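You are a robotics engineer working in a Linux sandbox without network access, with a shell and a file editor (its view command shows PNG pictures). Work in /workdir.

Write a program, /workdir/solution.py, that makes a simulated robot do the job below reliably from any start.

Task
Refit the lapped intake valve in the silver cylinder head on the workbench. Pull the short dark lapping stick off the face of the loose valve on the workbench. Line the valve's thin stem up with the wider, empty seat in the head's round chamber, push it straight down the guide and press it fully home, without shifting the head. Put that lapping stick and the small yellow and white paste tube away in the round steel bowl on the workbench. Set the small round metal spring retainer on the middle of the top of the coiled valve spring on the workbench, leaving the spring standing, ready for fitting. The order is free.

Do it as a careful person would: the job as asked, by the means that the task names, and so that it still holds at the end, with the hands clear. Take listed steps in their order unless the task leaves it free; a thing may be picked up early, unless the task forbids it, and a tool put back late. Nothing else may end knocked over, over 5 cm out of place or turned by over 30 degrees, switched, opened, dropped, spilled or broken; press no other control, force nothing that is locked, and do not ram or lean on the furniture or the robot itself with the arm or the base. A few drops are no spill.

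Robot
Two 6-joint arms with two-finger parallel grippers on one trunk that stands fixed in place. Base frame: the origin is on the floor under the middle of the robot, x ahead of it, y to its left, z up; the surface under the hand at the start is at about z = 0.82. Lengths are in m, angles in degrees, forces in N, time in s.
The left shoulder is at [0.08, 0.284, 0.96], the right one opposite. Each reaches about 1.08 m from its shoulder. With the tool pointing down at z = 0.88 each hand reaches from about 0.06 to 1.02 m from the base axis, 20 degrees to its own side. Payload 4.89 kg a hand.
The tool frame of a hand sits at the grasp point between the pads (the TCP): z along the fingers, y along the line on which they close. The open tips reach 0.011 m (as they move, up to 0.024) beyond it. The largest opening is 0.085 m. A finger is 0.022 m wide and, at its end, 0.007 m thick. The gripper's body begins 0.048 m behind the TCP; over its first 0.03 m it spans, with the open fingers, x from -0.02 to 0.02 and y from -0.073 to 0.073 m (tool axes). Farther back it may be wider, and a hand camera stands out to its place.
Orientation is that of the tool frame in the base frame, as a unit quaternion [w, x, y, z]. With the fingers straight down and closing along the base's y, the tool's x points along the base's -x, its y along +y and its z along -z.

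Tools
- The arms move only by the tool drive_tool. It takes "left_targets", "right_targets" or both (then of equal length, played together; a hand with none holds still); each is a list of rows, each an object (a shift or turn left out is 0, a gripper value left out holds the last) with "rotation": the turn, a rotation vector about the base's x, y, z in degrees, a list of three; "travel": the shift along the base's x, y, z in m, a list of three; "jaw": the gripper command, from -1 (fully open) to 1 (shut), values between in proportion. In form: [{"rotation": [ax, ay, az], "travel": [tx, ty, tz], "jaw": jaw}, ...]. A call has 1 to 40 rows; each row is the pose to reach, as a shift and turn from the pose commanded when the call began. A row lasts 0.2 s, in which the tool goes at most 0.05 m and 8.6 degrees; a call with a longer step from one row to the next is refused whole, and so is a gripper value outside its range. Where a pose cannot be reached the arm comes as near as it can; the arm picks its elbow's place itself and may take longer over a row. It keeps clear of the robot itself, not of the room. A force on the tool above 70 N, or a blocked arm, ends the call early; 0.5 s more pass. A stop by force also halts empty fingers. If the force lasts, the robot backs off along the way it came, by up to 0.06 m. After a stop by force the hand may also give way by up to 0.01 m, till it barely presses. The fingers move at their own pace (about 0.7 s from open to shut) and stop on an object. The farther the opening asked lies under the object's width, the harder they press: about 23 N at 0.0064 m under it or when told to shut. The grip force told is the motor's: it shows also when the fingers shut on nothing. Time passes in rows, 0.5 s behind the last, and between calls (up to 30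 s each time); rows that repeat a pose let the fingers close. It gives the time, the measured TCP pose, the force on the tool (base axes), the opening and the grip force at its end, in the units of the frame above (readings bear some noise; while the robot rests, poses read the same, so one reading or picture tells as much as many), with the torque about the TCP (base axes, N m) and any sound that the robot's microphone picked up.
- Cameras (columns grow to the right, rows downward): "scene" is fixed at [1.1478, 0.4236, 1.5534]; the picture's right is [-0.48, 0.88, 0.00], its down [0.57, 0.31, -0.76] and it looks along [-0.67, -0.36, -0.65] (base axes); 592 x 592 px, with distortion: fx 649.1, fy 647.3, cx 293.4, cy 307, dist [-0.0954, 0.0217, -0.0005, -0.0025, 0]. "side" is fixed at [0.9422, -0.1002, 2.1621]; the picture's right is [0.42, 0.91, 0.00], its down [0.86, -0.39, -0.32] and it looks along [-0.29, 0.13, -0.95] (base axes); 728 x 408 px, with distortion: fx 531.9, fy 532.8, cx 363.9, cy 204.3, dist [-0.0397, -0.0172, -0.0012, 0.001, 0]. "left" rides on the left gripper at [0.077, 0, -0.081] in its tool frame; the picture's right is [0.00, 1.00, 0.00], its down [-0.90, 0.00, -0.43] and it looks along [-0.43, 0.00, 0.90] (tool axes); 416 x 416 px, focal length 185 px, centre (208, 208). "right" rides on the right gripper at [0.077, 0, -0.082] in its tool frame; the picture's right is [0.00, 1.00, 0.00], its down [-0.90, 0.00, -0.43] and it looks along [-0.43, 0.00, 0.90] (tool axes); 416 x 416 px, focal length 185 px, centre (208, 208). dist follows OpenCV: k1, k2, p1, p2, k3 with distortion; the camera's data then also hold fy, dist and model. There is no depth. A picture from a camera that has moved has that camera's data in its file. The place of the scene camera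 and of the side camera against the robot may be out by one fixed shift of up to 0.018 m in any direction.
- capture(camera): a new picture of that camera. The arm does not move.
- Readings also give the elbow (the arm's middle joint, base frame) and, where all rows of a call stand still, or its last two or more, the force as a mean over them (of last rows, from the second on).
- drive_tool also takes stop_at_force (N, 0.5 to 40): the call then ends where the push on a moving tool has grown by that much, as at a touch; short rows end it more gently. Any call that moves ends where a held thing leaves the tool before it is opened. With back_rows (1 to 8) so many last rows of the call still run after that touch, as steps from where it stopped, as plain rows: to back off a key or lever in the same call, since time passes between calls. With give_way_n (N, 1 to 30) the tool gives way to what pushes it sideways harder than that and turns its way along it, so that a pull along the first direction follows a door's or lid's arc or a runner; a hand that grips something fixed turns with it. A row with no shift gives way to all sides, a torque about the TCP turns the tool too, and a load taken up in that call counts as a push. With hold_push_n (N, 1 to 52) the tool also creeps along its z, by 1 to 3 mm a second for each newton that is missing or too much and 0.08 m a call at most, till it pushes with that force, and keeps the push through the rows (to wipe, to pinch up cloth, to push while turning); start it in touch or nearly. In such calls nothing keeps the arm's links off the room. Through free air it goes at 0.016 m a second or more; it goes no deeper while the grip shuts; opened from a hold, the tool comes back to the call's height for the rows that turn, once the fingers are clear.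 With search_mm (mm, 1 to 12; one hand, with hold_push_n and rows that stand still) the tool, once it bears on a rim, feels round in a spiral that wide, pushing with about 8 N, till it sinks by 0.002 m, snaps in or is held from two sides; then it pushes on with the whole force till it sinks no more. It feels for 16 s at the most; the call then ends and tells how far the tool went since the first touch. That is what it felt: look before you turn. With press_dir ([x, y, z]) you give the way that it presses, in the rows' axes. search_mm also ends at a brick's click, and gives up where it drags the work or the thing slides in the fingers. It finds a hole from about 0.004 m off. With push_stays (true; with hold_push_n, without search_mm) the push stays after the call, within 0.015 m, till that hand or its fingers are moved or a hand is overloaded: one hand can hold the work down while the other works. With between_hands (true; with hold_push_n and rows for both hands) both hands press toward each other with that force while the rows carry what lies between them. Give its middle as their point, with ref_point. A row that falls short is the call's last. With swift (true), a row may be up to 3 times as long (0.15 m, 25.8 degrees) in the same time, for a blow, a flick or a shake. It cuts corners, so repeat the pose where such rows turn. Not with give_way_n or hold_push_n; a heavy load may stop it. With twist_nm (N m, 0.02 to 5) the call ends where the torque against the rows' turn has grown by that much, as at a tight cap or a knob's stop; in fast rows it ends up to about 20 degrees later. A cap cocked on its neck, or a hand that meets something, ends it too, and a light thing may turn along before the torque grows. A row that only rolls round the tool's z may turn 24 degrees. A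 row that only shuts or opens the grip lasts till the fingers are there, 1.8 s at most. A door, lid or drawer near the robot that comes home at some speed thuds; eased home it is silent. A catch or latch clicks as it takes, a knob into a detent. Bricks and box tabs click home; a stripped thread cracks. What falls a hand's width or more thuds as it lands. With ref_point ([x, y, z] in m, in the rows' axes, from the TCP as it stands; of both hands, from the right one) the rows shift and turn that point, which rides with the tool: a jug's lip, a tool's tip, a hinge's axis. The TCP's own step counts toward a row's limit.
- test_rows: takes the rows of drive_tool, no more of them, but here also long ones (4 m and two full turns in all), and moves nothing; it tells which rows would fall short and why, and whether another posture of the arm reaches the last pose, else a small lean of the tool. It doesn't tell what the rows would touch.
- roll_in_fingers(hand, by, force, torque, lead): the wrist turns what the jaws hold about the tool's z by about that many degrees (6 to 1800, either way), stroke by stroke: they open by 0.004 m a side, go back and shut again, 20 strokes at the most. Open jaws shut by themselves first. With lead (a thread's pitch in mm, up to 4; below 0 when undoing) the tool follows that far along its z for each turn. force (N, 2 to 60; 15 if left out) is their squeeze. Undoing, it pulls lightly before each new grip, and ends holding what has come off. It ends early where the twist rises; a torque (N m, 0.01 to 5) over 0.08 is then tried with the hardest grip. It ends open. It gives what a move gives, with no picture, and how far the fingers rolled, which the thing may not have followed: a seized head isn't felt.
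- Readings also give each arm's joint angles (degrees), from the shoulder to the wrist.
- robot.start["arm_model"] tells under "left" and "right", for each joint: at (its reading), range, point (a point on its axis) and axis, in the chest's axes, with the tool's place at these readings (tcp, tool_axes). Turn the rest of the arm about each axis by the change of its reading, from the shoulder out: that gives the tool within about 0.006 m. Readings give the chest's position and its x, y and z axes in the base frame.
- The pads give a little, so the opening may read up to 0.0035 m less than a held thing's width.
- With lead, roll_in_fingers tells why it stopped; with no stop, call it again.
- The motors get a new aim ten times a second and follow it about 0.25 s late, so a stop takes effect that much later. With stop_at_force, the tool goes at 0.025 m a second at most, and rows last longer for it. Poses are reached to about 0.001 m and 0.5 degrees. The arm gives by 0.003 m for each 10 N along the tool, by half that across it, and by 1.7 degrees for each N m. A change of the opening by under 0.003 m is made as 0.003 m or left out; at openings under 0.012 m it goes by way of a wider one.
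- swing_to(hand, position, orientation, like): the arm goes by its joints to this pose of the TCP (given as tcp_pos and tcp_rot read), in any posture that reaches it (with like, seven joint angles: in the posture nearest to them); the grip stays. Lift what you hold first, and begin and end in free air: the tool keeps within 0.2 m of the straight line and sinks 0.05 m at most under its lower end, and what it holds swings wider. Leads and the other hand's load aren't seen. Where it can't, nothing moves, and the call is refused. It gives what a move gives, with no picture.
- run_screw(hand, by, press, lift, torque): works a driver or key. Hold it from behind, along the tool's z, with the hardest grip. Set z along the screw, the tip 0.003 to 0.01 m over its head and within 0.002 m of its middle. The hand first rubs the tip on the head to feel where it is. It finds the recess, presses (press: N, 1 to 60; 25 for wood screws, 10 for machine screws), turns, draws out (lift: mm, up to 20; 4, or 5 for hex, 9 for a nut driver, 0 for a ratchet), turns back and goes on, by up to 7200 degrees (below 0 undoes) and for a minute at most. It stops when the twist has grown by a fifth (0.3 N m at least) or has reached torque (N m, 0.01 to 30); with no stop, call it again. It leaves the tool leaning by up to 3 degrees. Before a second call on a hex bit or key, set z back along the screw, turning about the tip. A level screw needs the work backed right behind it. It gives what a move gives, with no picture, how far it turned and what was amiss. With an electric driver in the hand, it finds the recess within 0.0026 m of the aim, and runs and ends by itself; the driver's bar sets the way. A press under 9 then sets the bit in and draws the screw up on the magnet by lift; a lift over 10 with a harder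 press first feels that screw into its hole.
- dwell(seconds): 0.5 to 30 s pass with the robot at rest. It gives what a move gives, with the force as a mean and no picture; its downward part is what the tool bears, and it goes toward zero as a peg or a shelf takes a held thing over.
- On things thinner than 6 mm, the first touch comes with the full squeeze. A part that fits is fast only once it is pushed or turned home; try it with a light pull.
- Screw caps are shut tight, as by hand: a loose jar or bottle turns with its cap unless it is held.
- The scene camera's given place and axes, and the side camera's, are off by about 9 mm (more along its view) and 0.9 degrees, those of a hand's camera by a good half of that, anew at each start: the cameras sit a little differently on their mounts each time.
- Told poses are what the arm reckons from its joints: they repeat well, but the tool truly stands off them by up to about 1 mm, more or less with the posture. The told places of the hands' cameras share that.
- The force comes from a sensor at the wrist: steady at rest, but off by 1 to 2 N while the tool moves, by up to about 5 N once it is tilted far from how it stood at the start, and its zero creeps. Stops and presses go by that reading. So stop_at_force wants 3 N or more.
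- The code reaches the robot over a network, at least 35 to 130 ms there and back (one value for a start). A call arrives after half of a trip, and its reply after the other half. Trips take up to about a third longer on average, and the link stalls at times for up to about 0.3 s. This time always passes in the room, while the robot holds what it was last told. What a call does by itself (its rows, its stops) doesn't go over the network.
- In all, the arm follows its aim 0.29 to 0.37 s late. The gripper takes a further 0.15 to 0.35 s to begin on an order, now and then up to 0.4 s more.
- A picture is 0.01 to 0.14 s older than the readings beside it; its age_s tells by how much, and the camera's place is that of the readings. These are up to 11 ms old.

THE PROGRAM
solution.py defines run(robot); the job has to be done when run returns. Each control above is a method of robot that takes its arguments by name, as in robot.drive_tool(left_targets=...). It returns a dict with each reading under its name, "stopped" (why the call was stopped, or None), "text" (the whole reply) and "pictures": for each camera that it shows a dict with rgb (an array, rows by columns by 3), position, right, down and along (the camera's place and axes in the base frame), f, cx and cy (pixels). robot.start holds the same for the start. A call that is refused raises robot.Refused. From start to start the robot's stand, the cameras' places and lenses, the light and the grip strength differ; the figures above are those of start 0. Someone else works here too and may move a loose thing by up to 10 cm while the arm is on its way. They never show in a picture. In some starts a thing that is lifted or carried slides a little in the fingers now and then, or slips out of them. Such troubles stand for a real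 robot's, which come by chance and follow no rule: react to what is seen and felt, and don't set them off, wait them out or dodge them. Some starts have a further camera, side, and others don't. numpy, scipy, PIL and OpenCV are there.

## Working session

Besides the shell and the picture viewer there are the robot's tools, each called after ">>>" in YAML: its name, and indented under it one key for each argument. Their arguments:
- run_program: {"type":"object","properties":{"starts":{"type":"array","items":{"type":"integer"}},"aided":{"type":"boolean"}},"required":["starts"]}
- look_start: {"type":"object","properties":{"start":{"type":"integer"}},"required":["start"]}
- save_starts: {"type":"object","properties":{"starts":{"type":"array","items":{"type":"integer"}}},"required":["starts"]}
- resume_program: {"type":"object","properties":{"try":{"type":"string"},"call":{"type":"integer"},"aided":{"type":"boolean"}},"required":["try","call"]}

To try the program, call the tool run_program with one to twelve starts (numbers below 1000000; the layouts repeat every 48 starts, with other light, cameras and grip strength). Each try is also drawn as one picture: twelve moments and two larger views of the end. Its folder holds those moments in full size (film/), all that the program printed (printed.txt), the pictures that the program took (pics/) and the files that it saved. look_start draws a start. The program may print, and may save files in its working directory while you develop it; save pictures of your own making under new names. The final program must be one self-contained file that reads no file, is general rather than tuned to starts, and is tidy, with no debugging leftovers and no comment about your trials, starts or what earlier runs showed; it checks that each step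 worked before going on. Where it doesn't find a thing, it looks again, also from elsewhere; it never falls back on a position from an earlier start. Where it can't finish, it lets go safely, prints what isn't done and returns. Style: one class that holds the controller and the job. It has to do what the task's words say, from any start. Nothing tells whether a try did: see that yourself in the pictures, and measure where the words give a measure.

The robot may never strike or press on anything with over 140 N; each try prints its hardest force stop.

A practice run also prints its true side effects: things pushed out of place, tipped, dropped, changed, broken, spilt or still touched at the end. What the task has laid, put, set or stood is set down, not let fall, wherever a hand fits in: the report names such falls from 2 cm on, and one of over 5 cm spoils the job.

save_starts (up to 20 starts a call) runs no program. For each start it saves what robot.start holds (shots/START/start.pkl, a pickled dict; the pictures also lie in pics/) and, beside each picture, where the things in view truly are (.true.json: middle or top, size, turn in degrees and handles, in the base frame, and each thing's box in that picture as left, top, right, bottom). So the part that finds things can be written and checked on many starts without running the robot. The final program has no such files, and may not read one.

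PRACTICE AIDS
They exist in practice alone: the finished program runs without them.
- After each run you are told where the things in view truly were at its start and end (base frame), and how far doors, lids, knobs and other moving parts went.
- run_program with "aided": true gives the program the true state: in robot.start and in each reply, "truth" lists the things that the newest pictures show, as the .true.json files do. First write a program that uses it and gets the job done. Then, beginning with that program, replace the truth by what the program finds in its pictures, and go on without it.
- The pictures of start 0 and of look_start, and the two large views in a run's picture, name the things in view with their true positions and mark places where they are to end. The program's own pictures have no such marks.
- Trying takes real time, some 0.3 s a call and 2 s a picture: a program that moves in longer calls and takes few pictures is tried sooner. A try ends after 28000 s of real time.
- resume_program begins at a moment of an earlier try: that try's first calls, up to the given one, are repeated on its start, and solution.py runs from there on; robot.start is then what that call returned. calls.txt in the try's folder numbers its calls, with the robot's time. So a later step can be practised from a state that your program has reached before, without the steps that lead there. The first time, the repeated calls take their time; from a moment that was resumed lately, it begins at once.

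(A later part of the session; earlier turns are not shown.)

```bash
cd /workdir && ls dev && wc -l dev/main.py dev/job.py dev/wrap.py && cat dev/build.sh && cat dev/main.py
```

```text
arm.py
base.py
build.sh
cal.pkl
cal.py
cal4.pkl
e1.py
e2.py
e3.py
e4.py
e5.py
e6.py
ed.py
h.py
job.py
main.py
main_v0.py
mont.py
motion.py
p1.py
quiet.py
t1.py
t10.py
t11.py
t2.py
t3.py
t4.py
t5.py
t6.py
t7.py
t8.py
t9.py
vis.py
wrap.py
  383 dev/main.py
  659 dev/job.py
   67 dev/wrap.py
 1109 total
#!/bin/sh
# usage: build.sh [final | extra.py]
cd /workdir
if [ "$1" = final ]; then cat dev/main.py dev/job.py > solution.py; else cat dev/main.py dev/job.py dev/wrap.py $1 > solution.py; fi
python3 -m py_compile solution.py && wc -l solution.py
"""Refit the lapped intake valve, put its tools away and set the retainer on the spring.

Things are found by matching their outlines in the pictures of the two hand cameras. The left hand
holds the valve by its stem while the right pulls the stick off. The right hand then takes the
valve by its rim, has the stem's place measured by the left camera, and pushes it down the guide.
Lengths are in m unless they are said to be in mm. A pose is a 4 x 4 matrix.
"""
import itertools

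import cv2
import numpy as np
from scipy.optimize import least_squares
from scipy.spatial.transform import Rotation

MM, DEG = 0.001, np.pi / 180
X, Y, Z = np.eye(3)
TABLE = 0.82
SIDES = {'left': 1, 'right': -1}
DOWNWARD = np.diag([-1.0, 1.0, -1.0])
FULL_OPENING = 0.085
CAMERA_OFFSET = 0.077
JOINTS = [0, 1, 3, 4, 5, 6]
YAWS = np.array([0, 30, -30, 60, -60, 90, -90, 120, -120, 150, -150, 180]) * DEG
MAP_MIDDLE, MAP_HALF, MAP_CELL = (0.6, 0), 0.7, 0.005
TRIES = 8


# ---------------------------------------------------------------- geometry

def unit(v):
    return v / (np.linalg.norm(v, axis=-1, keepdims=True) + 1e-12)


def dot(a, b):
    return (a * b).sum(-1, keepdims=True)


def turn(vector):
    return Rotation.from_rotvec(vector).as_matrix()


def turn_between(start, end):
    return Rotation.from_matrix(end[:3, :3] @ start[:3, :3].T).as_rotvec()


def pose_of(position, rotation=np.eye(3)):
    return np.block([[rotation, np.reshape(position, (3, 1))], [np.zeros(3), 1]])


def pose_along(position, x, z):
    """The pose with this x axis and with its z axis as near to z as can be."""
    x = unit(x)
    z = unit(z - x * (z @ x))
    return pose_of(position, np.array([x, np.cross(z, x), z]).T)


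def upright(position, yaw=0.0, lean=(0, 0, 0)):
    """A tool pose with the fingers down, turned about the vertical and then leant."""
    return pose_of(position, turn(lean) @ turn(Z * yaw) @ DOWNWARD)


def yaw_and_lean(pose):
    axis = np.cross(-Z, pose[:3, 2])
    lean = unit(axis) * np.arctan2(np.linalg.norm(axis), -pose[2, 2])
    level = turn(-lean) @ pose[:3, :3] @ DOWNWARD
    return np.arctan2(level[1, 0], level[0, 0]), lean


def shift(x=0.0, y=0.0, z=0.0):
    return pose_of((x, y, z))


def spin(axis, degrees):
    return pose_of((0, 0, 0), turn(axis * degrees * DEG))


def inverse(pose):
    return np.linalg.inv(pose)


def at(pose):
    return pose[:3, 3]


def moved(pose, points):
    return np.asarray(points) @ pose[:3, :3].T + at(pose)


def apart(a, b):
    """The distance between two poses as seen from above."""
    return np.linalg.norm(a[:2, 3] - b[:2, 3])


def finger_reach(opening):
    """How far the finger tips stand out beyond the TCP."""
    return np.sqrt(0.057 ** 2 - (opening / 2 - 0.005) ** 2) - 0.033


def hand_points(opening):
    """Points on the outside of a hand, in its tool frame: fingers, links, body, wrist and camera."""
    half, tips = opening / 2, finger_reach(opening)
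    slices = [(0, 0.011, half + 0.007, tips), (0, 0.011, half + 0.013, -0.005), (0, 0.018, half + 0.034, -0.03),
              (0, 0.02, 0.055 + half / 2, -0.05), (0, 0.038, 0.05, -0.085), (0, 0.045, 0.045, -0.14),
              (0, 0.06, 0.06, -0.22), (CAMERA_OFFSET, 0.024, 0.022, -0.07), (CAMERA_OFFSET, 0.024, 0.022, -0.11)]
    return np.array([(x + i * dx, j * dy, z) for x, dx, dy, z in slices
                     for i in (-1, 1) for j in (-1, -0.5, 0, 0.5, 1)])


# ---------------------------------------------------------------- the parts
# An outline is a table of edge pieces, written in mm. Each lies on a circle (middle, axis, radius),
# at the place where the edge's outward normal makes a given angle with the axis in the picture.
# Its last three numbers tell whether the inside is lighter, greyer and yellower than the outside.

DARK, LIGHT, STEEL, GREY, YELLOW = (-1, 0, 0), (1, 0, 0), (0.3, 0.7, 0), (0, 1, 0), (0, 0, 1)


def arc(middle, axis, radius, tone, angles):
    return [[*np.multiply(middle, MM), *unit(np.array(axis, float)), radius * MM, angle * DEG, *tone]
            for angle in angles]


def ring(middle, radius, tone, count, axis=Z):
    return arc(middle, axis, radius, tone, np.arange(count) * 360 / count)


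def rod(start, end, radius, tone, count):
    """Both flanks of a round part that lies along x; the radius may be a pair, for a taper."""
    radii = np.linspace(*np.broadcast_to(radius, 2), count)
    return [piece for x, r in zip(np.linspace(start, end, count), radii)
            for piece in arc((x, 0, 0), X, r, tone, (90, -90))]


def border(corners, tone, step):
    """Straight edges from corner to corner, with the inside on their left as seen from above."""
    pieces = []
    for a, b in itertools.pairwise(np.array(corners, float)):
        count = round(np.linalg.norm(b - a) / step)
        for t in (np.arange(count) + 0.5) / count:
            pieces += arc((*(a + (b - a) * t), 0), (*(b - a), 0), 0, tone, [90])
    return pieces


# The valve's frame has its origin in the face and x along the stem; the stick shares it.
# The head's frame has its origin in the deck, above the guide of the empty seat.
STEM = rod(20, 65, 2.3, STEEL, 10) + 2 * arc((68, 0, 0), X, 2, STEEL, [0])
STEM_END = rod(41, 65, 2.3, GREY, 7) + 2 * arc((68, 0, 0), X, 2.2, GREY, (-30, 0, 30))
FACE = ring((0, 0, 0), 12.5, GREY, 24, X)
VALVE = STEM + rod(7, 12, (4, 2.8), DARK, 2) + arc(
    (0.5, 0, 0), X, 12.3, DARK, [side * a for a in (8, 15, 30, 60, 90, 120, 150, 165) for side in (1, -1)])
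SHAFT = (rod(-7, -13, (6, 4.8), DARK, 3) + rod(-17, -47, 4.1, DARK, 8) + rod(-55, -65, 5.6, GREY, 3)
         + arc((-67, 0, 0), X, 5, GREY, (150, 180, 210)))
CUP = arc((-1, 0, 0), X, 8.8, DARK, (-90, -45, -15, -5, 5, 15, 45, 90))
TUBES = [border([(21, 11), (-28.5, 19), (-28.5, -19), (21, -11)], tone, 5)
         + border([(0, 14), (-19, 17), (-19, -17), (0, -14), (0, 14)], YELLOW, 5)
         + rod(28, 33, 7.3, tone, 2) + arc((35, 0, 0), X, 7.3, tone, (-20, 0, 20)) for tone in (LIGHT, DARK)]
DECK = (ring((3.2, -13.6, 0), 27, DARK, 24)
        + border([(-48.1, -60), (-48.1, 29), (-63.5, 29), (-63.5, -60), (-48.1, -60)], DARK, 8)
        + [piece for x, y in ((-31.9, -40.6), (-29.9, 19.4), (32.1, -40.6), (29.1, 19.4))
           for piece in ring((x, y, 0), 4.4, DARK, 12)])
SPRING_TOP = ring((0, 0, 0), 7.2, DARK, 20) + ring((0, 0, 0), 10.4, (0.4, -0.2, 0), 20)
SPRING_SIDE = ([piece for z in range(-33, -3, 4) for piece in arc((0, 0, z), Z, 10.4, DARK, (90, -90))]
               + arc((0, 0, -35), Z, 10.4, DARK, (120, 150, 180, 210, 240)) + ring((0, 0, 0), 7.2, DARK, 12))
RETAINERS = [ring((0, 0, 0), 10.7, tone, 20) + ring((0, 0, 4), 2.6, DARK, 10) for tone in (LIGHT, GREY, DARK)]

OUTLINES = {
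    'head': [DECK], 'bowl': [ring((0, 0, -3), 74, GREY, 60)], 'tube': TUBES, 'spring': [SPRING_TOP, SPRING_SIDE],
    'retainer': RETAINERS, 'valve and stick': [VALVE + SHAFT], 'stick': [SHAFT + CUP],
    'valve': [VALVE + arc((0.5, 0, 0), X, 12.3, DARK, (172, 177, 183, 188))],
}
# How each lies at rest: the height of its origin in mm, and the slope of its x axis (None if round).
RESTS = {'head': (90, 0), 'bowl': (60, None), 'tube': (10, 0), 'spring': (36, None), 'retainer': (2, None),
         'valve and stick': (12.4, 5), 'stick': (9, 3), 'valve': (12.3, -9)}
# For a close look from above: the height of the TCP over the bench in mm, and the score that is sure.
LOOKS = {'head': (190, 0.75), 'bowl': (160, 0.48), 'tube': (110, 0.62), 'spring': (90, 0.7), 'retainer': (85, 0.75),
         'valve and stick': (135, 0.64), 'stick': (105, 0.62), 'valve': (105, 0.62)}
LIKELY = 0.65
# How each is taken, in mm: where along x, how far above that the TCP is, the opening before,
# and the least and the greatest width of a good grip.
GRASPS = {'tube': (6, 16, 52, 17, 42), 'retainer': (0, 24.8, 32, 9, 23), 'stick': (-34, 17, 24, 6, 13),
          'valve and stick': (28, 14, 24, 3, 7), 'valve': (28, 14, 22, 3, 7)}
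# The room that the bulky things take up, in mm: from and to in x, from and to in y, and their height.
BULKS = {'head': (-88, 65, -96, 79, 90), 'tube': (-29, 35, -19, 19, 20), 'spring': (-11, 11, -11, 11, 38)}
TIP = np.array([0.068, 0, 0])
GUIDE_DEPTH, SEAT_DEPTH = 0.033, 0.009
SEATED = ring((0, 0, -9), 12.5, LIGHT, 24)

# Tool poses in the valve's frame: on the stem, on the stick, and round the rim.
ON_STEM = shift(0.028, 0, 0.014) @ spin(X, 180)
ON_STICK = spin(X, -90) @ shift(-0.038, 0, 0.016) @ spin(X, 180)
ON_RIM = pose_along((-0.0175, 0, 0), Z, X)


def trace(outline, positions, rotations, eye):
    """Edge points and their outward normals for several poses of an outline, as seen from eye."""
    middle = positions[:, None] + outline[:, :3] @ rotations.transpose(0, 2, 1)
    axis = outline[:, 3:6] @ rotations.transpose(0, 2, 1)
    sight = unit(middle - eye)
    across = unit(np.cross(sight, axis) + 1e-9)
    normal = np.cos(outline[:, 7:8]) * np.cross(across, sight) + np.sin(outline[:, 7:8]) * across
    return middle + outline[:, 6:7] * unit(normal - axis * dot(axis, normal)), normal


def middle_of(name, pose):
    points = np.array(OUTLINES[name][0])[:, :3]
    return moved(pose, (points.min(0) + points.max(0)) / 2 * (name != 'head'))


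# ---------------------------------------------------------------- pictures
# A view is a picture with its camera's pose. Its colours are scaled so that the bench is white.
# 'free' marks the pixels that the hand does not hide.

def blur(image, sigma):
    return cv2.GaussianBlur(image, (0, 0), sigma)


def sample(image, pixels, mode=cv2.INTER_LINEAR):
    return cv2.remap(image, pixels.astype(np.float32), None, mode)


def project(view, points):
    local = (points - at(view['pose'])) @ view['pose'][:3, :3]
    return local[..., :2] / np.maximum(local[..., 2:], MM) * view['f'] + view['centre']


def level_grid(middle, half, step, z):
    offsets = np.arange(-half, half + step / 2, step)
    x, y = np.meshgrid(middle[0] + offsets, middle[1] + offsets, indexing='ij')
    return np.dstack([x, y, np.full_like(x, z)])


def tones(image):
    """Lightness, greyness and yellowness."""
    light = image.mean(2)
    red, green, blue = (image / (light[..., None] + 0.15)).transpose(2, 0, 1)
    return light, blue - red, green - blue


def edge_maps(image, sigma):
    """The slopes of the three tones, evened out so that any clear edge gives about 1."""
    light, grey, yellow = tones(blur(image, sigma))
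    maps = []
    for tone, faint in ((light, 0.1 * (blur(light, 4 * sigma) + 0.2)), (grey, 0.05), (yellow, 0.08)):
        slope = np.dstack([cv2.Sobel(tone, -1, 1, 0), cv2.Sobel(tone, -1, 0, 1)]) * (sigma / 3)
        maps.append(slope / np.sqrt(2 * blur((slope ** 2).sum(2), 2.5 * sigma) + faint ** 2)[..., None])
    return maps


def make_view(picture, opening, wood):
    axes = Rotation.from_matrix(np.array([picture[key] for key in ('right', 'down', 'along')]).T).as_matrix()
    image = (picture['rgb'] / wood).astype(np.float32)
    rows, columns = np.indices(image.shape[:2])
    aside = np.maximum(np.abs(columns - picture['cx']) - opening * 750 - 25, 0)
    return {'pose': pose_of(picture['position'], axes), 'f': picture['f'], 'image': image,
            'centre': np.array([picture['cx'], picture['cy']]) - 0.5,
            'free': (rows < picture['cy'] + 22 + aside / 2).astype(np.float32),
            'edges': edge_maps(cv2.resize(image, None, fx=2, fy=2, interpolation=cv2.INTER_CUBIC), 1.4)}


def remounted(view, mount):
    return dict(view, pose=view['pose'] @ pose_of(mount[:3], turn(mount[3:])))


def between_fingers(view):
    return dict(view, free=np.ones_like(view['free']))


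def match(view, outline, positions, rotations):
    """How well the picture bears out an outline in each of several poses: about 1 at best."""
    points, normals = trace(outline, positions, rotations, at(view['pose']))
    pixels = project(view, points)
    inward = unit(pixels - project(view, points + normals * 1e-4))
    support = sum(dot(sample(slopes, 2 * pixels + 0.5), inward)[..., 0] * weights
                  for slopes, weights in zip(view['edges'], outline[:, 8:].T) if weights.any())
    return (support * sample(view['free'], pixels)).sum(1) / np.abs(outline[:, 8:]).sum()


def fit(sights, pose, spread):
    """The pose near the given one that best explains pairs of a view and an outline, and its score.

    The spread tells how far the pose may be off: along its own axes in mm, about them in degrees.
    """
    sights = [(view, np.array(outline)) for view, outline in sights]
    random = np.random.default_rng(0)
    scale = np.multiply(spread, [MM] * 3 + [DEG] * 3)
    best, width = np.zeros(6), np.eye(6)
    for count in [1500] + [200] * 14:
        tries = best + random.normal(size=(count, 6)) @ width * (scale > 0)
        tries[0] = best
        positions = moved(pose, (tries * scale)[:, :3])
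        rotations = pose[:3, :3] @ turn((tries * scale)[:, 3:])
        scores = np.mean([match(view, outline, positions, rotations) for view, outline in sights], 0)
        order = np.argsort(0.003 * (tries ** 2).sum(1) - scores)[:16]
        best, rest = tries[order[0]], tries[order] - tries[order[0]]
        width = np.linalg.cholesky(0.8 * rest.T @ rest / len(rest) + 0.15 * width.T @ width).T
    return pose_of(positions[order[0]], rotations[order[0]]), scores[order[0]]


def scan(view, outline, z, middle, half, turns):
    """The few likeliest level poses of an outline at height z, within a square about middle."""
    outline = np.array(outline)
    step = max(1.2 * MM, (view['pose'][2, 3] - z) / view['f'])
    edge = int(np.max(np.linalg.norm(outline[:, :2], axis=1) + outline[:, 6]) / step) + 2
    grid = level_grid(middle, half + edge * step, step, z)
    pixels = project(view, grid)
    free = cv2.erode(sample(view['free'], pixels), np.ones((7, 7)))
    planes = [slopes[..., k] * free for slopes in edge_maps(sample(view['image'], pixels, cv2.INTER_CUBIC), 1.0)
              for k in (1, 0)]
    size = len(grid) - 2 * edge
    angles = np.arange(turns) * 360 * DEG / turns
    scores = np.zeros((turns, size, size), np.float32)
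    shapes = trace(outline, np.zeros((turns, 3)), turn(angles[:, None] * Z), 100 * Z)
    for score, points, normals in zip(scores, *shapes):
        weights = -(outline[:, 8:, None] * normals[:, None, :2]).reshape(-1, 6).astype(np.float32)
        for piece, k in np.argwhere(np.abs(weights) > 0.1):
            i, j = np.round(points[piece, :2] / step).astype(int) + edge
            score += weights[piece, k] * planes[k][i:i + size, j:j + size]
    best = scores.max(0)
    peaks = np.argwhere((best == cv2.dilate(best, np.ones((13, 13)))) & (best > 0))
    return [pose_of(grid[i + edge, j + edge], turn(Z * angles[scores[:, i, j].argmax()]))
            for i, j in sorted(peaks, key=lambda cell: -best[tuple(cell)])[:4]]


def spot(view, name, middle, half, surface=TABLE):
    """Poses in which a thing may lie on a level surface, with their scores, the best first."""
    height, slope = RESTS[name]
    found = []
    for outline in OUTLINES[name]:
        for pose in scan(view, outline, surface + height * MM, middle, half, 1 if slope is None else 72):
            loose = 9 if outline is SPRING_SIDE else 3
            found.append(fit([(view, outline)], pose @ spin(Y, -(slope or 0)),
                             (loose, loose, 0, 0, 0, 0 if slope is None else 3)))
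    return sorted(found, key=lambda sighting: -sighting[1])


def grain_matches(first, second, middle, search):
    """Where patches of the bench's grain lie in two views: (pixel, pixel, sharpness) for each."""
    grid, grain, usable = level_grid(middle, 0.16, MM, TABLE), [], True
    for view in (first, second):
        pixels = project(view, grid)
        flat = np.log(sample(view['image'].mean(2), pixels, cv2.INTER_CUBIC).clip(0) + 0.08)
        grain.append(blur(flat, 1) - blur(flat, 5))
        usable &= cv2.erode(sample(view['free'], pixels), np.ones((41, 41))) > 0.99
    size, wide = 16, 16 + search
    for i, j in itertools.product(range(wide, len(grid) - wide, size), repeat=2):
        if not usable[i, j]:
            continue
        scores = cv2.matchTemplate(grain[1][i - wide:i + wide + 1, j - wide:j + wide + 1],
                                   grain[0][i - size:i + size + 1, j - size:j + size + 1], cv2.TM_CCOEFF_NORMED)
        peak = np.array(np.unravel_index(scores.argmax(), scores.shape))
        if scores.max() < 0.75 or np.abs(peak - search).max() == search:
            continue
        s = scores[peak[0] - 1:peak[0] + 2, peak[1] - 1:peak[1] + 2]
        mixed = (s[0, 2] + s[2, 0] - s[0, 0] - s[2, 2]) / 4
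        bend = np.array([[2 * s[1, 1] - s[0, 1] - s[2, 1], mixed], [mixed, 2 * s[1, 1] - s[1, 0] - s[1, 2]]])
        if np.linalg.eigvalsh(bend)[0] > 0.01:
            offset = peak - search + np.linalg.solve(bend, [s[2, 1] - s[0, 1], s[1, 2] - s[1, 0]]) / 2
            yield (project(first, grid[i, j]), project(second, grid[i, j] + [*offset * MM, 0]),
                   np.linalg.cholesky(bend * 10))


def on_bench(view, pixels):
    eye = at(view['pose'])
    rays = np.c_[(pixels - view['centre']) / view['f'], np.ones(len(pixels))] @ view['pose'][:3, :3].T
    return (eye + rays * (TABLE - eye[2]) / rays[:, 2:])[:, :2]


def find_mount(views, middle):
    """The shift and turn of a camera on its mount that make its views of the bench agree."""
    def misfit(mount):
        gaps = [np.einsum('ni,nij->nj', on_bench(remounted(a, mount), in_a) - on_bench(remounted(b, mount), in_b),
                          sharpness).ravel() / (0.3 * MM) for a, b, in_a, in_b, sharpness in pairs]
        return np.concatenate(gaps + [mount / 0.01])

    mount = np.zeros(6)
    for search, loss in ((24, 'soft_l1'), (5, 'cauchy'), (2, 'cauchy')):
        pairs = []
        for a, b in itertools.combinations(views, 2):
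            if matches := list(grain_matches(remounted(a, mount), remounted(b, mount), middle, search)):
                pairs.append((a, b, *map(np.array, zip(*matches))))
        mount = least_squares(misfit, mount, loss=loss, x_scale=MM).x
    return mount
```

```bash
cd /workdir && sed -n 1,420p dev/job.py
```

```text
# ---------------------------------------------------------------- the robot at work

class ValveRefit:
    """The controller and the job. What goes wrong raises RuntimeError, and the step is tried anew."""

    def __init__(self, robot):
        self.robot, self.state = robot, robot.start
        self.arms, self.chest = robot.start['arm_model'], np.array(robot.start['chest position'])
        self.wood, self.mounts = {}, {}
        self.cells = level_grid(MAP_MIDDLE, MAP_HALF, MAP_CELL, TABLE)
        self.clutter = np.full(self.cells.shape[:2], 0.5)
        self.view, self.survey = None, []
        self.places = {}
        self.loads, self.grips = {}, {}
        self.dropped = set()

    # ------------------------------------------------------------ arms

    def tool(self, hand):
        turned = Rotation.from_quat(np.roll(self.state[hand + '_tcp_rot'], -1))
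        return pose_of(self.state[hand + '_tcp_pos'], turned.as_matrix())

    def width(self, hand):
        return self.state[hand + '_width']

    def holder(self, name):
        return next((hand for hand, load in self.loads.items() if load == name), None)

    def carried(self, hand):
        return self.tool(hand) @ self.grips[hand]

    def call(self, control, **arguments):
        """Work a control, make sure that both hands still have their loads, and tell why it stopped."""
        try:
            self.state = getattr(self.robot, control)(**arguments)
        except self.robot.Refused as refusal:
            raise RuntimeError(f'a move was refused: {refusal}') from refusal
        stopped = self.state['stopped'] or ''
        for hand, name in self.loads.items():
            if self.width(hand) < 2.5 * MM or f'({hand} hand): the held thing left' in stopped:
                self.places[self.loads.pop(hand)] = self.carried(hand)
                self.dropped.add(name)
                raise RuntimeError(f'the {name} slipped out of the {hand} hand')
        return stopped

    def joints_for(self, hand, pose, joints, spare):
        """Joint angles near the given ones that reach a pose with some degrees to spare; else None."""
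        arm, joints = self.arms[hand], np.array(joints, float)
        for _ in range(12):
            link, axes, pivots = pose_of(self.chest), [], []
            for i in JOINTS:
                axis, pivot = np.array(arm['axis'][i]), pose_of(arm['point'][i])
                axes.append(link[:3, :3] @ axis)
                pivots.append(at(link @ pivot))
                link = link @ pivot @ spin(axis, joints[i] - arm['at'][i]) @ inverse(pivot)
            tool = link @ pose_of(arm['tcp'], np.transpose(arm['tool_axes']))
            error = np.r_[at(pose) - at(tool), 0.3 * turn_between(tool, pose)]
            if np.linalg.norm(error) < 0.5 * MM:
                low, high = np.array(arm['range'])[JOINTS].T
                inside = (joints[JOINTS] > low + np.multiply(spare, (1, 1, 5, 1, 1, 1))) & (joints[JOINTS] < high - spare)
                return joints if inside.all() and np.min(pivots, 0)[2] > TABLE + 0.08 else None
            slopes = np.c_[np.cross(axes, at(tool) - np.array(pivots)), 0.3 * np.array(axes)]
            joints[JOINTS] += np.linalg.solve(slopes @ slopes.T + 1e-5 * np.eye(6), slopes @ error).clip(-0.4, 0.4) / DEG
        return None

    def can_follow(self, hand, poses, spare=0.5):
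        joints = self.state[hand + '_joint angles']
        return all((joints := self.joints_for(hand, pose, joints, spare if pose is poses[-1] else 0.5)) is not None for pose in poses)

    def route(self, hand, goal, pace=0.04, spare=0.5):
        """A pose for each row on the straight way to a goal, turning whichever way the wrist can."""
        start = self.tool(hand)
        (yaw, lean), (last_yaw, last_lean) = yaw_and_lean(start), yaw_and_lean(goal)
        way, short = at(goal) - at(start), (last_yaw - yaw + np.pi) % (2 * np.pi) - np.pi
        for sweep in (short, short - np.copysign(2 * np.pi, short)):
            count = int(max(np.linalg.norm(way) / pace, np.linalg.norm([sweep, *(last_lean - lean)]) / (7 * DEG))) + 1
            poses = [upright(at(start) + way * t, yaw + sweep * t, lean + (last_lean - lean) * t)
                     for t in np.arange(1, count + 1) / count]
            if self.can_follow(hand, poses, spare):
                return poses
        return None

    def reaches(self, hand, pose):
        return self.route(hand, pose, spare=4) is not None

    def follow(self, hand, poses, opening=None, guard=None):
        """Drive through poses. With a guard, in N, stop at a touch and tell whether there was one."""
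        if poses is None:
            raise RuntimeError(f'a place is out of the {hand} hand\'s reach')
        jaw = {} if opening is None else {'jaw': 1 - 2 * float(opening) / FULL_OPENING}
        options = {'stop_at_force': guard} if guard else {}
        start = self.tool(hand)
        for first in range(0, len(poses), 22):
            part = poses[first:first + 22]
            rows = [{'travel': (at(pose) - at(start)).tolist(), 'rotation': (turn_between(start, pose) / DEG).tolist(),
                     **jaw} for pose in part]
            if stopped := self.call('drive_tool', **{hand + '_targets': rows}, **options):
                if guard:
                    return True
                raise RuntimeError(stopped)
            start = part[-1]
        if np.linalg.norm(at(start) - at(self.tool(hand))) > 0.008:
            raise RuntimeError(f'the {hand} hand fell short of its goal')
        return False

    def move(self, hand, goal, opening=None, pace=0.025, guard=None):
        return self.follow(hand, self.route(hand, goal, pace), opening, guard)

    def rise(self, hand, height):
        self.move(hand, shift(z=height) @ self.tool(hand), pace=0.015)

    def back_off(self, hand, distance):
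        self.move(hand, self.tool(hand) @ shift(z=-distance))

    def set_jaws(self, hand, opening):
        self.call('drive_tool', **{hand + '_targets': [{'jaw': 1 - 2 * float(opening) / FULL_OPENING}]})
        return self.width(hand)

    # ------------------------------------------------------------ keeping clear of things

    def note_clutter(self, view):
        """Mark on the map where a view shows something other than bare wood."""
        pixels = project(view, self.cells)
        light, grey, yellow = tones(sample(blur(view['image'], 1.5), pixels))
        near = np.linalg.norm(self.cells[..., :2] - at(view['pose'])[:2], axis=2) < 0.22
        seen = near & (light > 0.4) & (sample(view['free'], pixels) > 0.99)
        foreign = (np.abs(grey) > 0.13) | (np.abs(yellow) > 0.14)
        self.clutter[seen] = np.where(foreign, 0.5 + 0.5 * self.clutter, 0.3 * self.clutter)[seen]

    def relief(self):
        """The height of what stands on each cell of the map. Unknown things count as 0.05 m high."""
        unknown = 0.05 * cv2.morphologyEx(np.uint8(self.clutter > 0.6), cv2.MORPH_OPEN, np.ones((5, 5)))
        known = np.zeros_like(unknown)
        for name in self.places.keys() & {'bowl', *BULKS}:
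            x, y = moved(inverse(self.places[name]), self.cells).transpose(2, 0, 1)[:2] / MM
            if name == 'bowl':
                outside = np.hypot(x, y) - 77
                height = np.interp(np.hypot(x, y), (47, 69), (0, 60))
            else:
                *box, height = BULKS[name]
                outside = np.max([box[0] - x, x - box[1], box[2] - y, y - box[3]], 0)
            unknown[outside < 15] = 0
            known = np.maximum(known, (outside < 4) * height * MM)
        return np.maximum(known, cv2.dilate(unknown, np.ones((3, 3))))

    def gaps(self, hand, poses, opening=None, floor=-1.0):
        """How far the hand and its load are above things in each pose; the bare bench counts as floor."""
        points = hand_points(self.width(hand) if opening is None else opening)
        if hand in self.loads:
            outline = np.array(OUTLINES[self.loads[hand]][0])
            rims = [outline[:, :3] + outline[:, 6:7] * np.cross(outline[:, 3:6], side) for side in (Y, -Y, Z, -Z)]
            points = np.vstack([points, moved(self.grips[hand], np.vstack(rims))])
        points = np.array([moved(pose, points) for pose in poses]) - self.cells[0, 0]
        i, j = np.round(points[..., :2] / MAP_CELL).astype(int).clip(0, len(self.cells) - 1).transpose(2, 0, 1)
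        heights = self.relief()[i, j]
        return (points[..., 2] - np.where(heights > 0, heights, floor)).min(1)

    def choose(self, hand, poses, opening=None):
        """The first pose within reach that is clear of things or, if none is, the clearest."""
        for index in np.argsort(-self.gaps(hand, poses, opening).round(3).clip(max=4 * MM), kind='stable'):
            if self.reaches(hand, poses[index]):
                return poses[index]
        raise RuntimeError(f'a place is out of the {hand} hand\'s reach')

    def free_spots(self, near):
        """Points on the bench that both hands reach: the roomy ones first, and of those the nearest."""
        room = cv2.distanceTransform(np.uint8(self.relief() == 0), cv2.DIST_L2, 5) * MAP_CELL
        points, room = self.cells[::4, ::4].reshape(-1, 3), room[::4, ::4].ravel()
        cost = np.linalg.norm(points - near, axis=1) - 5 * room.clip(max=0.11)
        shared = (np.abs(points[:, 0] - 0.5) < 0.11) & (np.abs(points[:, 1]) < 0.3)
        return points[shared][np.argsort(cost[shared])]

    def travel(self, hand, goal, opening=None):
        """Go up, across and down. A load goes slowly and low, and rather round tall things than over."""
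        loaded, start = hand in self.loads, self.tool(hand)
        direct = self.route(hand, goal, 0.015 if loaded else 0.04)
        if direct is None:
            raise RuntimeError(f'a place is out of the {hand} hand\'s reach')
        aside, plans = np.cross(Z, at(goal) - at(start)), []
        for bulge in (0, 0.15, -0.15, 0.3, -0.3, 0.45, -0.45) if list(self.loads) == [hand] else (0,):
            poses = np.array([start] + direct)
            poses[:, :3, 3] += np.outer(np.sin(np.linspace(0, np.pi, len(poses))), aside * bulge)
            height = np.max(poses[:, 2, 3] - self.gaps(hand, poses, floor=0.01)) + (0.015 if loaded else 0.03)
            poses[:, 2, 3] = poses[:, 2, 3].clip(height)
            plans.append((height + 0.05 * abs(bulge), poses))
        poses = next((poses for _, poses in sorted(plans, key=lambda plan: plan[0]) if self.can_follow(hand, poses)), None)
        if poses is not None and poses[0, 2, 3] > start[2, 3] + MM:
            self.move(hand, poses[0], pace=0.015 if loaded else 0.03)
        self.follow(hand, None if poses is None else poses[1:], opening)
        if poses[-1, 2, 3] > goal[2, 3] + MM:
            tight = self.gaps(hand, [goal])[0] < 0
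            if self.move(hand, goal, pace=0.005 if tight else 0.015, guard=4 if tight else None):
                raise RuntimeError(f'something is in the {hand} hand\'s way')

    def park(self, hand):
        home = upright((0.4, 0.5 * SIDES[hand], TABLE + 0.33))
        if hand not in self.loads and apart(self.tool(hand), home) > 0.02:
            self.travel(hand, home)

    # ------------------------------------------------------------ finding things

    def picture(self, hand):
        self.call('dwell', seconds=0.5)
        return self.robot.capture(camera=hand)['pictures'][hand]

    def look(self, hand):
        view = make_view(self.picture(hand), self.width(hand), self.wood[hand])
        self.view = remounted(view, self.mounts[hand])
        return self.view

    def look_down(self, hand, point, height):
        """A view from straight above a point, with the TCP at this height over the bench."""
        self.park('right' if hand == 'left' else 'left')
        position = (*point[:2], TABLE + height)
        self.travel(hand, self.choose(hand, [upright(position, yaw) @ shift(-CAMERA_OFFSET) for yaw in YAWS]))
        self.note_clutter(self.look(hand))
        return self.view

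    def calibrate(self, hand):
        """Learn the colour of the bench, and how the hand's camera sits on its mount."""
        pictures = []
        for x, y, yaw in ((0.45, 0.25, 100), (0.45, 0.25, 0), (0.45, 0.25, -100), (0.52, 0.22, 0)):
            self.move(hand, upright((x, y * SIDES[hand], TABLE + 0.16), yaw * DEG), FULL_OPENING, pace=0.04)
            pictures.append(self.picture(hand))
        self.wood[hand] = np.median([picture['rgb'][20:200, 100:316] for picture in pictures], axis=(0, 1, 2))
        views = [make_view(picture, FULL_OPENING, self.wood[hand]) for picture in pictures]
        self.mounts[hand] = find_mount(views, (0.43, 0.25 * SIDES[hand]))

    def sweep(self, near):
        """Views that cover the bench, the nearest first. Tall things may stand at its far side."""
        points = [np.array([x, y, TABLE]) for x in (0.36, 0.55, 0.74) for y in (0.33, 0.08, -0.08, -0.33)]
        for point in sorted(points, key=lambda p: (p[1] * near[1] < 0, np.linalg.norm(p - near))):
            hand = 'left' if point[1] > 0 else 'right'
            if hand not in self.loads and not (self.loads and abs(point[1]) < 0.2):
                yield self.look_down(hand, point, 0.17 if point[0] < 0.7 else 0.24)

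    def hand_for(self, place, favourite):
        """The favourite hand, unless it is empty and the other is free and much nearer to a place."""
        def distance(hand):
            return apart(place, pose_of(self.arms[hand]['point'][0])) - 0.3 * (hand == favourite)

        return favourite if self.loads else min(SIDES, key=distance)

    def guesses(self, name, favourite):
        """Where a thing may be: where it was, round about there, and wherever the bench shows its like."""
        def sightings(views):
            found = [sighting for view in views for sighting in spot(view, name, at(view['pose']) + 0.02 * X, 0.17)]
            return [pose for pose, score in sorted(found, key=lambda sighting: -sighting[1])[:3]
                    if score > LIKELY * LOOKS[name][1]]

        last = self.places.get(name)
        if last is None:
            yield from sightings(self.survey)
        else:
            yield last
            yield from sightings([self.look_down(self.hand_for(last, favourite), at(last), 0.22)])
        for view in self.sweep(self.cells.mean((0, 1)) if last is None else at(last)):
            yield from sightings([view])

    def inspect(self, hand, name, place, surface=TABLE):
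        """The exact pose of a thing that is near this place, seen from straight above; else None."""
        height, sure = LOOKS[name]
        for _ in range(4):
            middle = middle_of(name, place)
            view = self.look_down(hand, middle, height * MM)
            place, score = next(iter(spot(view, name, middle, 0.07, surface)), (None, 0))
            if score < LIKELY * sure:
                return None
            if np.linalg.norm((middle_of(name, place) - middle)[:2]) < 0.012:
                return place if score > sure else None
        return None

    def find(self, name, favourite):
        """Note where a thing is, and tell which hand has seen it from close by."""
        for guess in self.guesses(name, favourite):
            hand = self.hand_for(guess, favourite)
            if (place := self.inspect(hand, name, guess)) is not None:
                self.places[name] = place
                return hand
        raise RuntimeError(f'the {name} was not found')

    def still_there(self, hand, name, leeway):
        """The pose of a thing that the hand is about to meet, seen past the fingers; None if it has moved."""
        view, place = between_fingers(self.look(hand)), self.places[name]
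        pose, score = max((fit([(view, outline)], place, (3, 3, 0, 0, 0, 2)) for outline in OUTLINES[name]),
                          key=lambda sighting: sighting[1])
        return pose if score > LIKELY * LOOKS[name][1] and apart(pose, place) < leeway else None

    # ------------------------------------------------------------ taking and putting

    def grip(self, hand, name, place, least, most):
        """Shut the fingers on a thing, which they centre, and note how it sits in them."""
        opening = self.width(hand)
        if not least < self.set_jaws(hand, 0) < most:
            self.set_jaws(hand, opening)
            raise RuntimeError(f'the {hand} hand missed the {name}')
        grip = inverse(self.tool(hand)) @ place
        self.loads[hand], self.grips[hand] = name, shift(y=-grip[1, 3]) @ grip
        self.places.pop(name, None)

    def release(self, hand, widen):
        self.places[self.loads.pop(hand)] = self.carried(hand)
        self.set_jaws(hand, self.width(hand) + widen)

    def grasps(self, name):
        """Tool poses for taking a thing, the plainest first, all with the finger tips off its support."""
        along, above, opening = np.multiply(GRASPS[name][:3], MM)
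        place, rod_like = self.places[name], RESTS[name][1]
        lowest = place[2, 3] - RESTS[name][0] * MM + (2 if rod_like else 0.5) * MM
        poses = []
        for roll, pitch in ((0, 0), (0, 15), (0, -15), (20, 0), (-20, 0), (0, 30), (0, -30), (35, 0), (-35, 0)):
            for yaw in YAWS + np.pi if rod_like is None else (0, np.pi):
                pose = (place @ shift(along) @ spin(Z, yaw / DEG) @ spin(X, roll) @ spin(Y, pitch)
                        @ shift(z=above) @ spin(X, 180))
                excess = max(lowest - moved(pose, hand_points(opening))[:, 2].min(), 0) / -pose[2, 2]
                if (rod_like or not roll) and excess <= max(finger_reach(opening) - above - 2.5 * MM, 0):
                    poses.append(pose @ shift(z=-excess))
        return poses

    def take(self, hand, name):
        opening, least, most = np.multiply(GRASPS[name][2:], MM)
        grasp, place = self.choose(hand, self.grasps(name), opening), self.places[name]
        self.travel(hand, grasp @ shift(z=-0.04), opening)
        if self.still_there(hand, name, 0.008) is None:
            raise RuntimeError(f'the {name} has been moved')
        if self.move(hand, grasp, pace=0.004, guard=4):
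            if self.tool(hand)[2, 3] > grasp[2, 3] + 0.006:
                raise RuntimeError(f'the {hand} hand cannot get at the {name}')
            self.back_off(hand, MM)
        self.grip(hand, name, pose_along(at(place), place[:3, 0], -grasp[:3, 2]) if RESTS[name][1] else place, least, most)

    def set_down(self, hand, pose, leeway):
        """Lower a load toward a tool pose until it rests, no higher than leeway above it, and let go."""
        if not (self.move(hand, shift(z=0.008) @ pose, pace=0.004, guard=3)
                or self.move(hand, shift(z=-0.006) @ pose, pace=0.001, guard=3)) or self.tool(hand)[2, 3] > pose[2, 3] + leeway:
            self.rise(hand, 0.02)
            raise RuntimeError(f'the {self.loads[hand]} does not come to rest where it should')
        self.release(hand, 0.006)
        self.rise(hand, 0.03)

    def lay_aside(self, hand, near=None):
        """Lay a load on a free part of the bench."""
        height, slope = RESTS[self.loads[hand]]
        point = self.free_spots(at(self.tool(hand)) if near is None else near)[0] + height * MM * Z
        poses = [pose_of(point, turn(Z * yaw)) @ spin(Y, -(slope or 0)) @ inverse(self.grips[hand]) for yaw in YAWS + np.pi]
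        if poses[0][2, 2] > -0.5:
            poses = [upright(point + 0.055 * Z, yaw) @ spin(Y, 50) for yaw in YAWS]
        pose = self.choose(hand, poses)
        self.travel(hand, shift(z=0.03) @ pose)
        self.move(hand, shift(z=-0.03) @ pose, pace=0.003, guard=3)
        self.release(hand, 0.008)
        self.back_off(hand, 0.04)

    # ------------------------------------------------------------ tube and stick

    def in_bowl(self, hand, name):
        self.find('bowl', hand)
        bowl = self.places['bowl']
        return any(score > 0.42 and np.linalg.norm((middle_of(name, pose) - at(bowl))[:2]) < 0.04
                   for pose, score in spot(self.view, name, at(bowl), 0.06, TABLE + 3 * MM))

    def put_away(self, name):
        """Lay the tube or the stick on the bowl's floor, side by side."""
        hand = self.holder(name)
        if hand is None:
            if name in self.places and apart(self.places[name], self.places['bowl']) < 0.12 and self.in_bowl('right', name):
                return
            hand = self.find(name, 'right')
            self.take(hand, name)
        for _ in range(3):
            middle, (height, slope) = at(self.places['bowl']) * (1, 1, 0), RESTS[name]
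            berth = (pose_along(middle, middle - self.arms[hand]['point'][0], Z)
                     @ shift(0, 0.021 if name == 'stick' else -0.01, TABLE + (height + 3) * MM))
            rest = spin(Y, -slope) @ shift(*-middle_of(name, np.eye(4))) @ inverse(self.grips[hand])
            poses = [berth @ spin(Y, -lean) @ spin(Z, yaw) @ rest for lean in range(0, 35, 4) for yaw in (180, 0)]
            pose = self.choose(hand, [pose for pose in poses if self.reaches(hand, shift(z=0.075) @ pose)] or poses)
            self.travel(hand, shift(z=0.075) @ pose)
            if self.still_there(hand, 'bowl', 0.008) is not None:
                self.set_down(hand, pose, 0.03)
                if self.in_bowl(hand, name):
                    del self.places[name]
                    return
                break
            self.find('bowl', hand)
        raise RuntimeError(f'the {name} is not seen in the bowl')

    # ------------------------------------------------------------ the valve

    def hold_by_stem(self, name):
        """Get the valve into the left hand with its tip toward the camera, if need be by way of the bench."""
        for _ in range(3):
            if self.holder(name) is None:
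                self.take(self.find(name, 'left'), name)
            if self.holder(name) == 'left' and self.grips['left'][0, 0] > 0.98:
                return
            self.lay_aside(self.holder(name))
        raise RuntimeError('the left hand cannot get a good hold of the valve')

    def meeting(self, near):
        """Poses of the valve at which both hands, leaning apart, have room: for the pull and the hand-over."""
        for point, yaw in itertools.product(self.free_spots(near)[:40], (155, 170, 140)):
            pull = pose_of(point + 0.033 * Z, turn(Z * yaw * DEG)) @ spin(X, 45)
            hand_over = shift(z=0.025) @ pull @ spin(Z, -90)
            needs = {'left': [pull @ ON_STEM, hand_over @ ON_STEM],
                     'right': [pull @ ON_STICK, pull @ shift(-0.03) @ ON_STICK]
                     + [hand_over @ ON_RIM @ spin(Z, roll) for roll in (0, 60, -60, -90)]}
            if all(self.gaps(hand, poses, 0.04).min() > 0.01 and all(self.reaches(hand, pose) for pose in poses)
                   for hand, poses in needs.items()):
                return pull, hand_over
        raise RuntimeError('there is no room for both hands')

    def approach(self, hand, pose, opening):
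        """Come to a pose near the other hand, from its own side and along the fingers."""
        self.park(hand)
        self.travel(hand, pose @ shift(z=-0.08), opening)
        self.move(hand, pose)

    def valve_in_left_hand(self, sights, spread):
```

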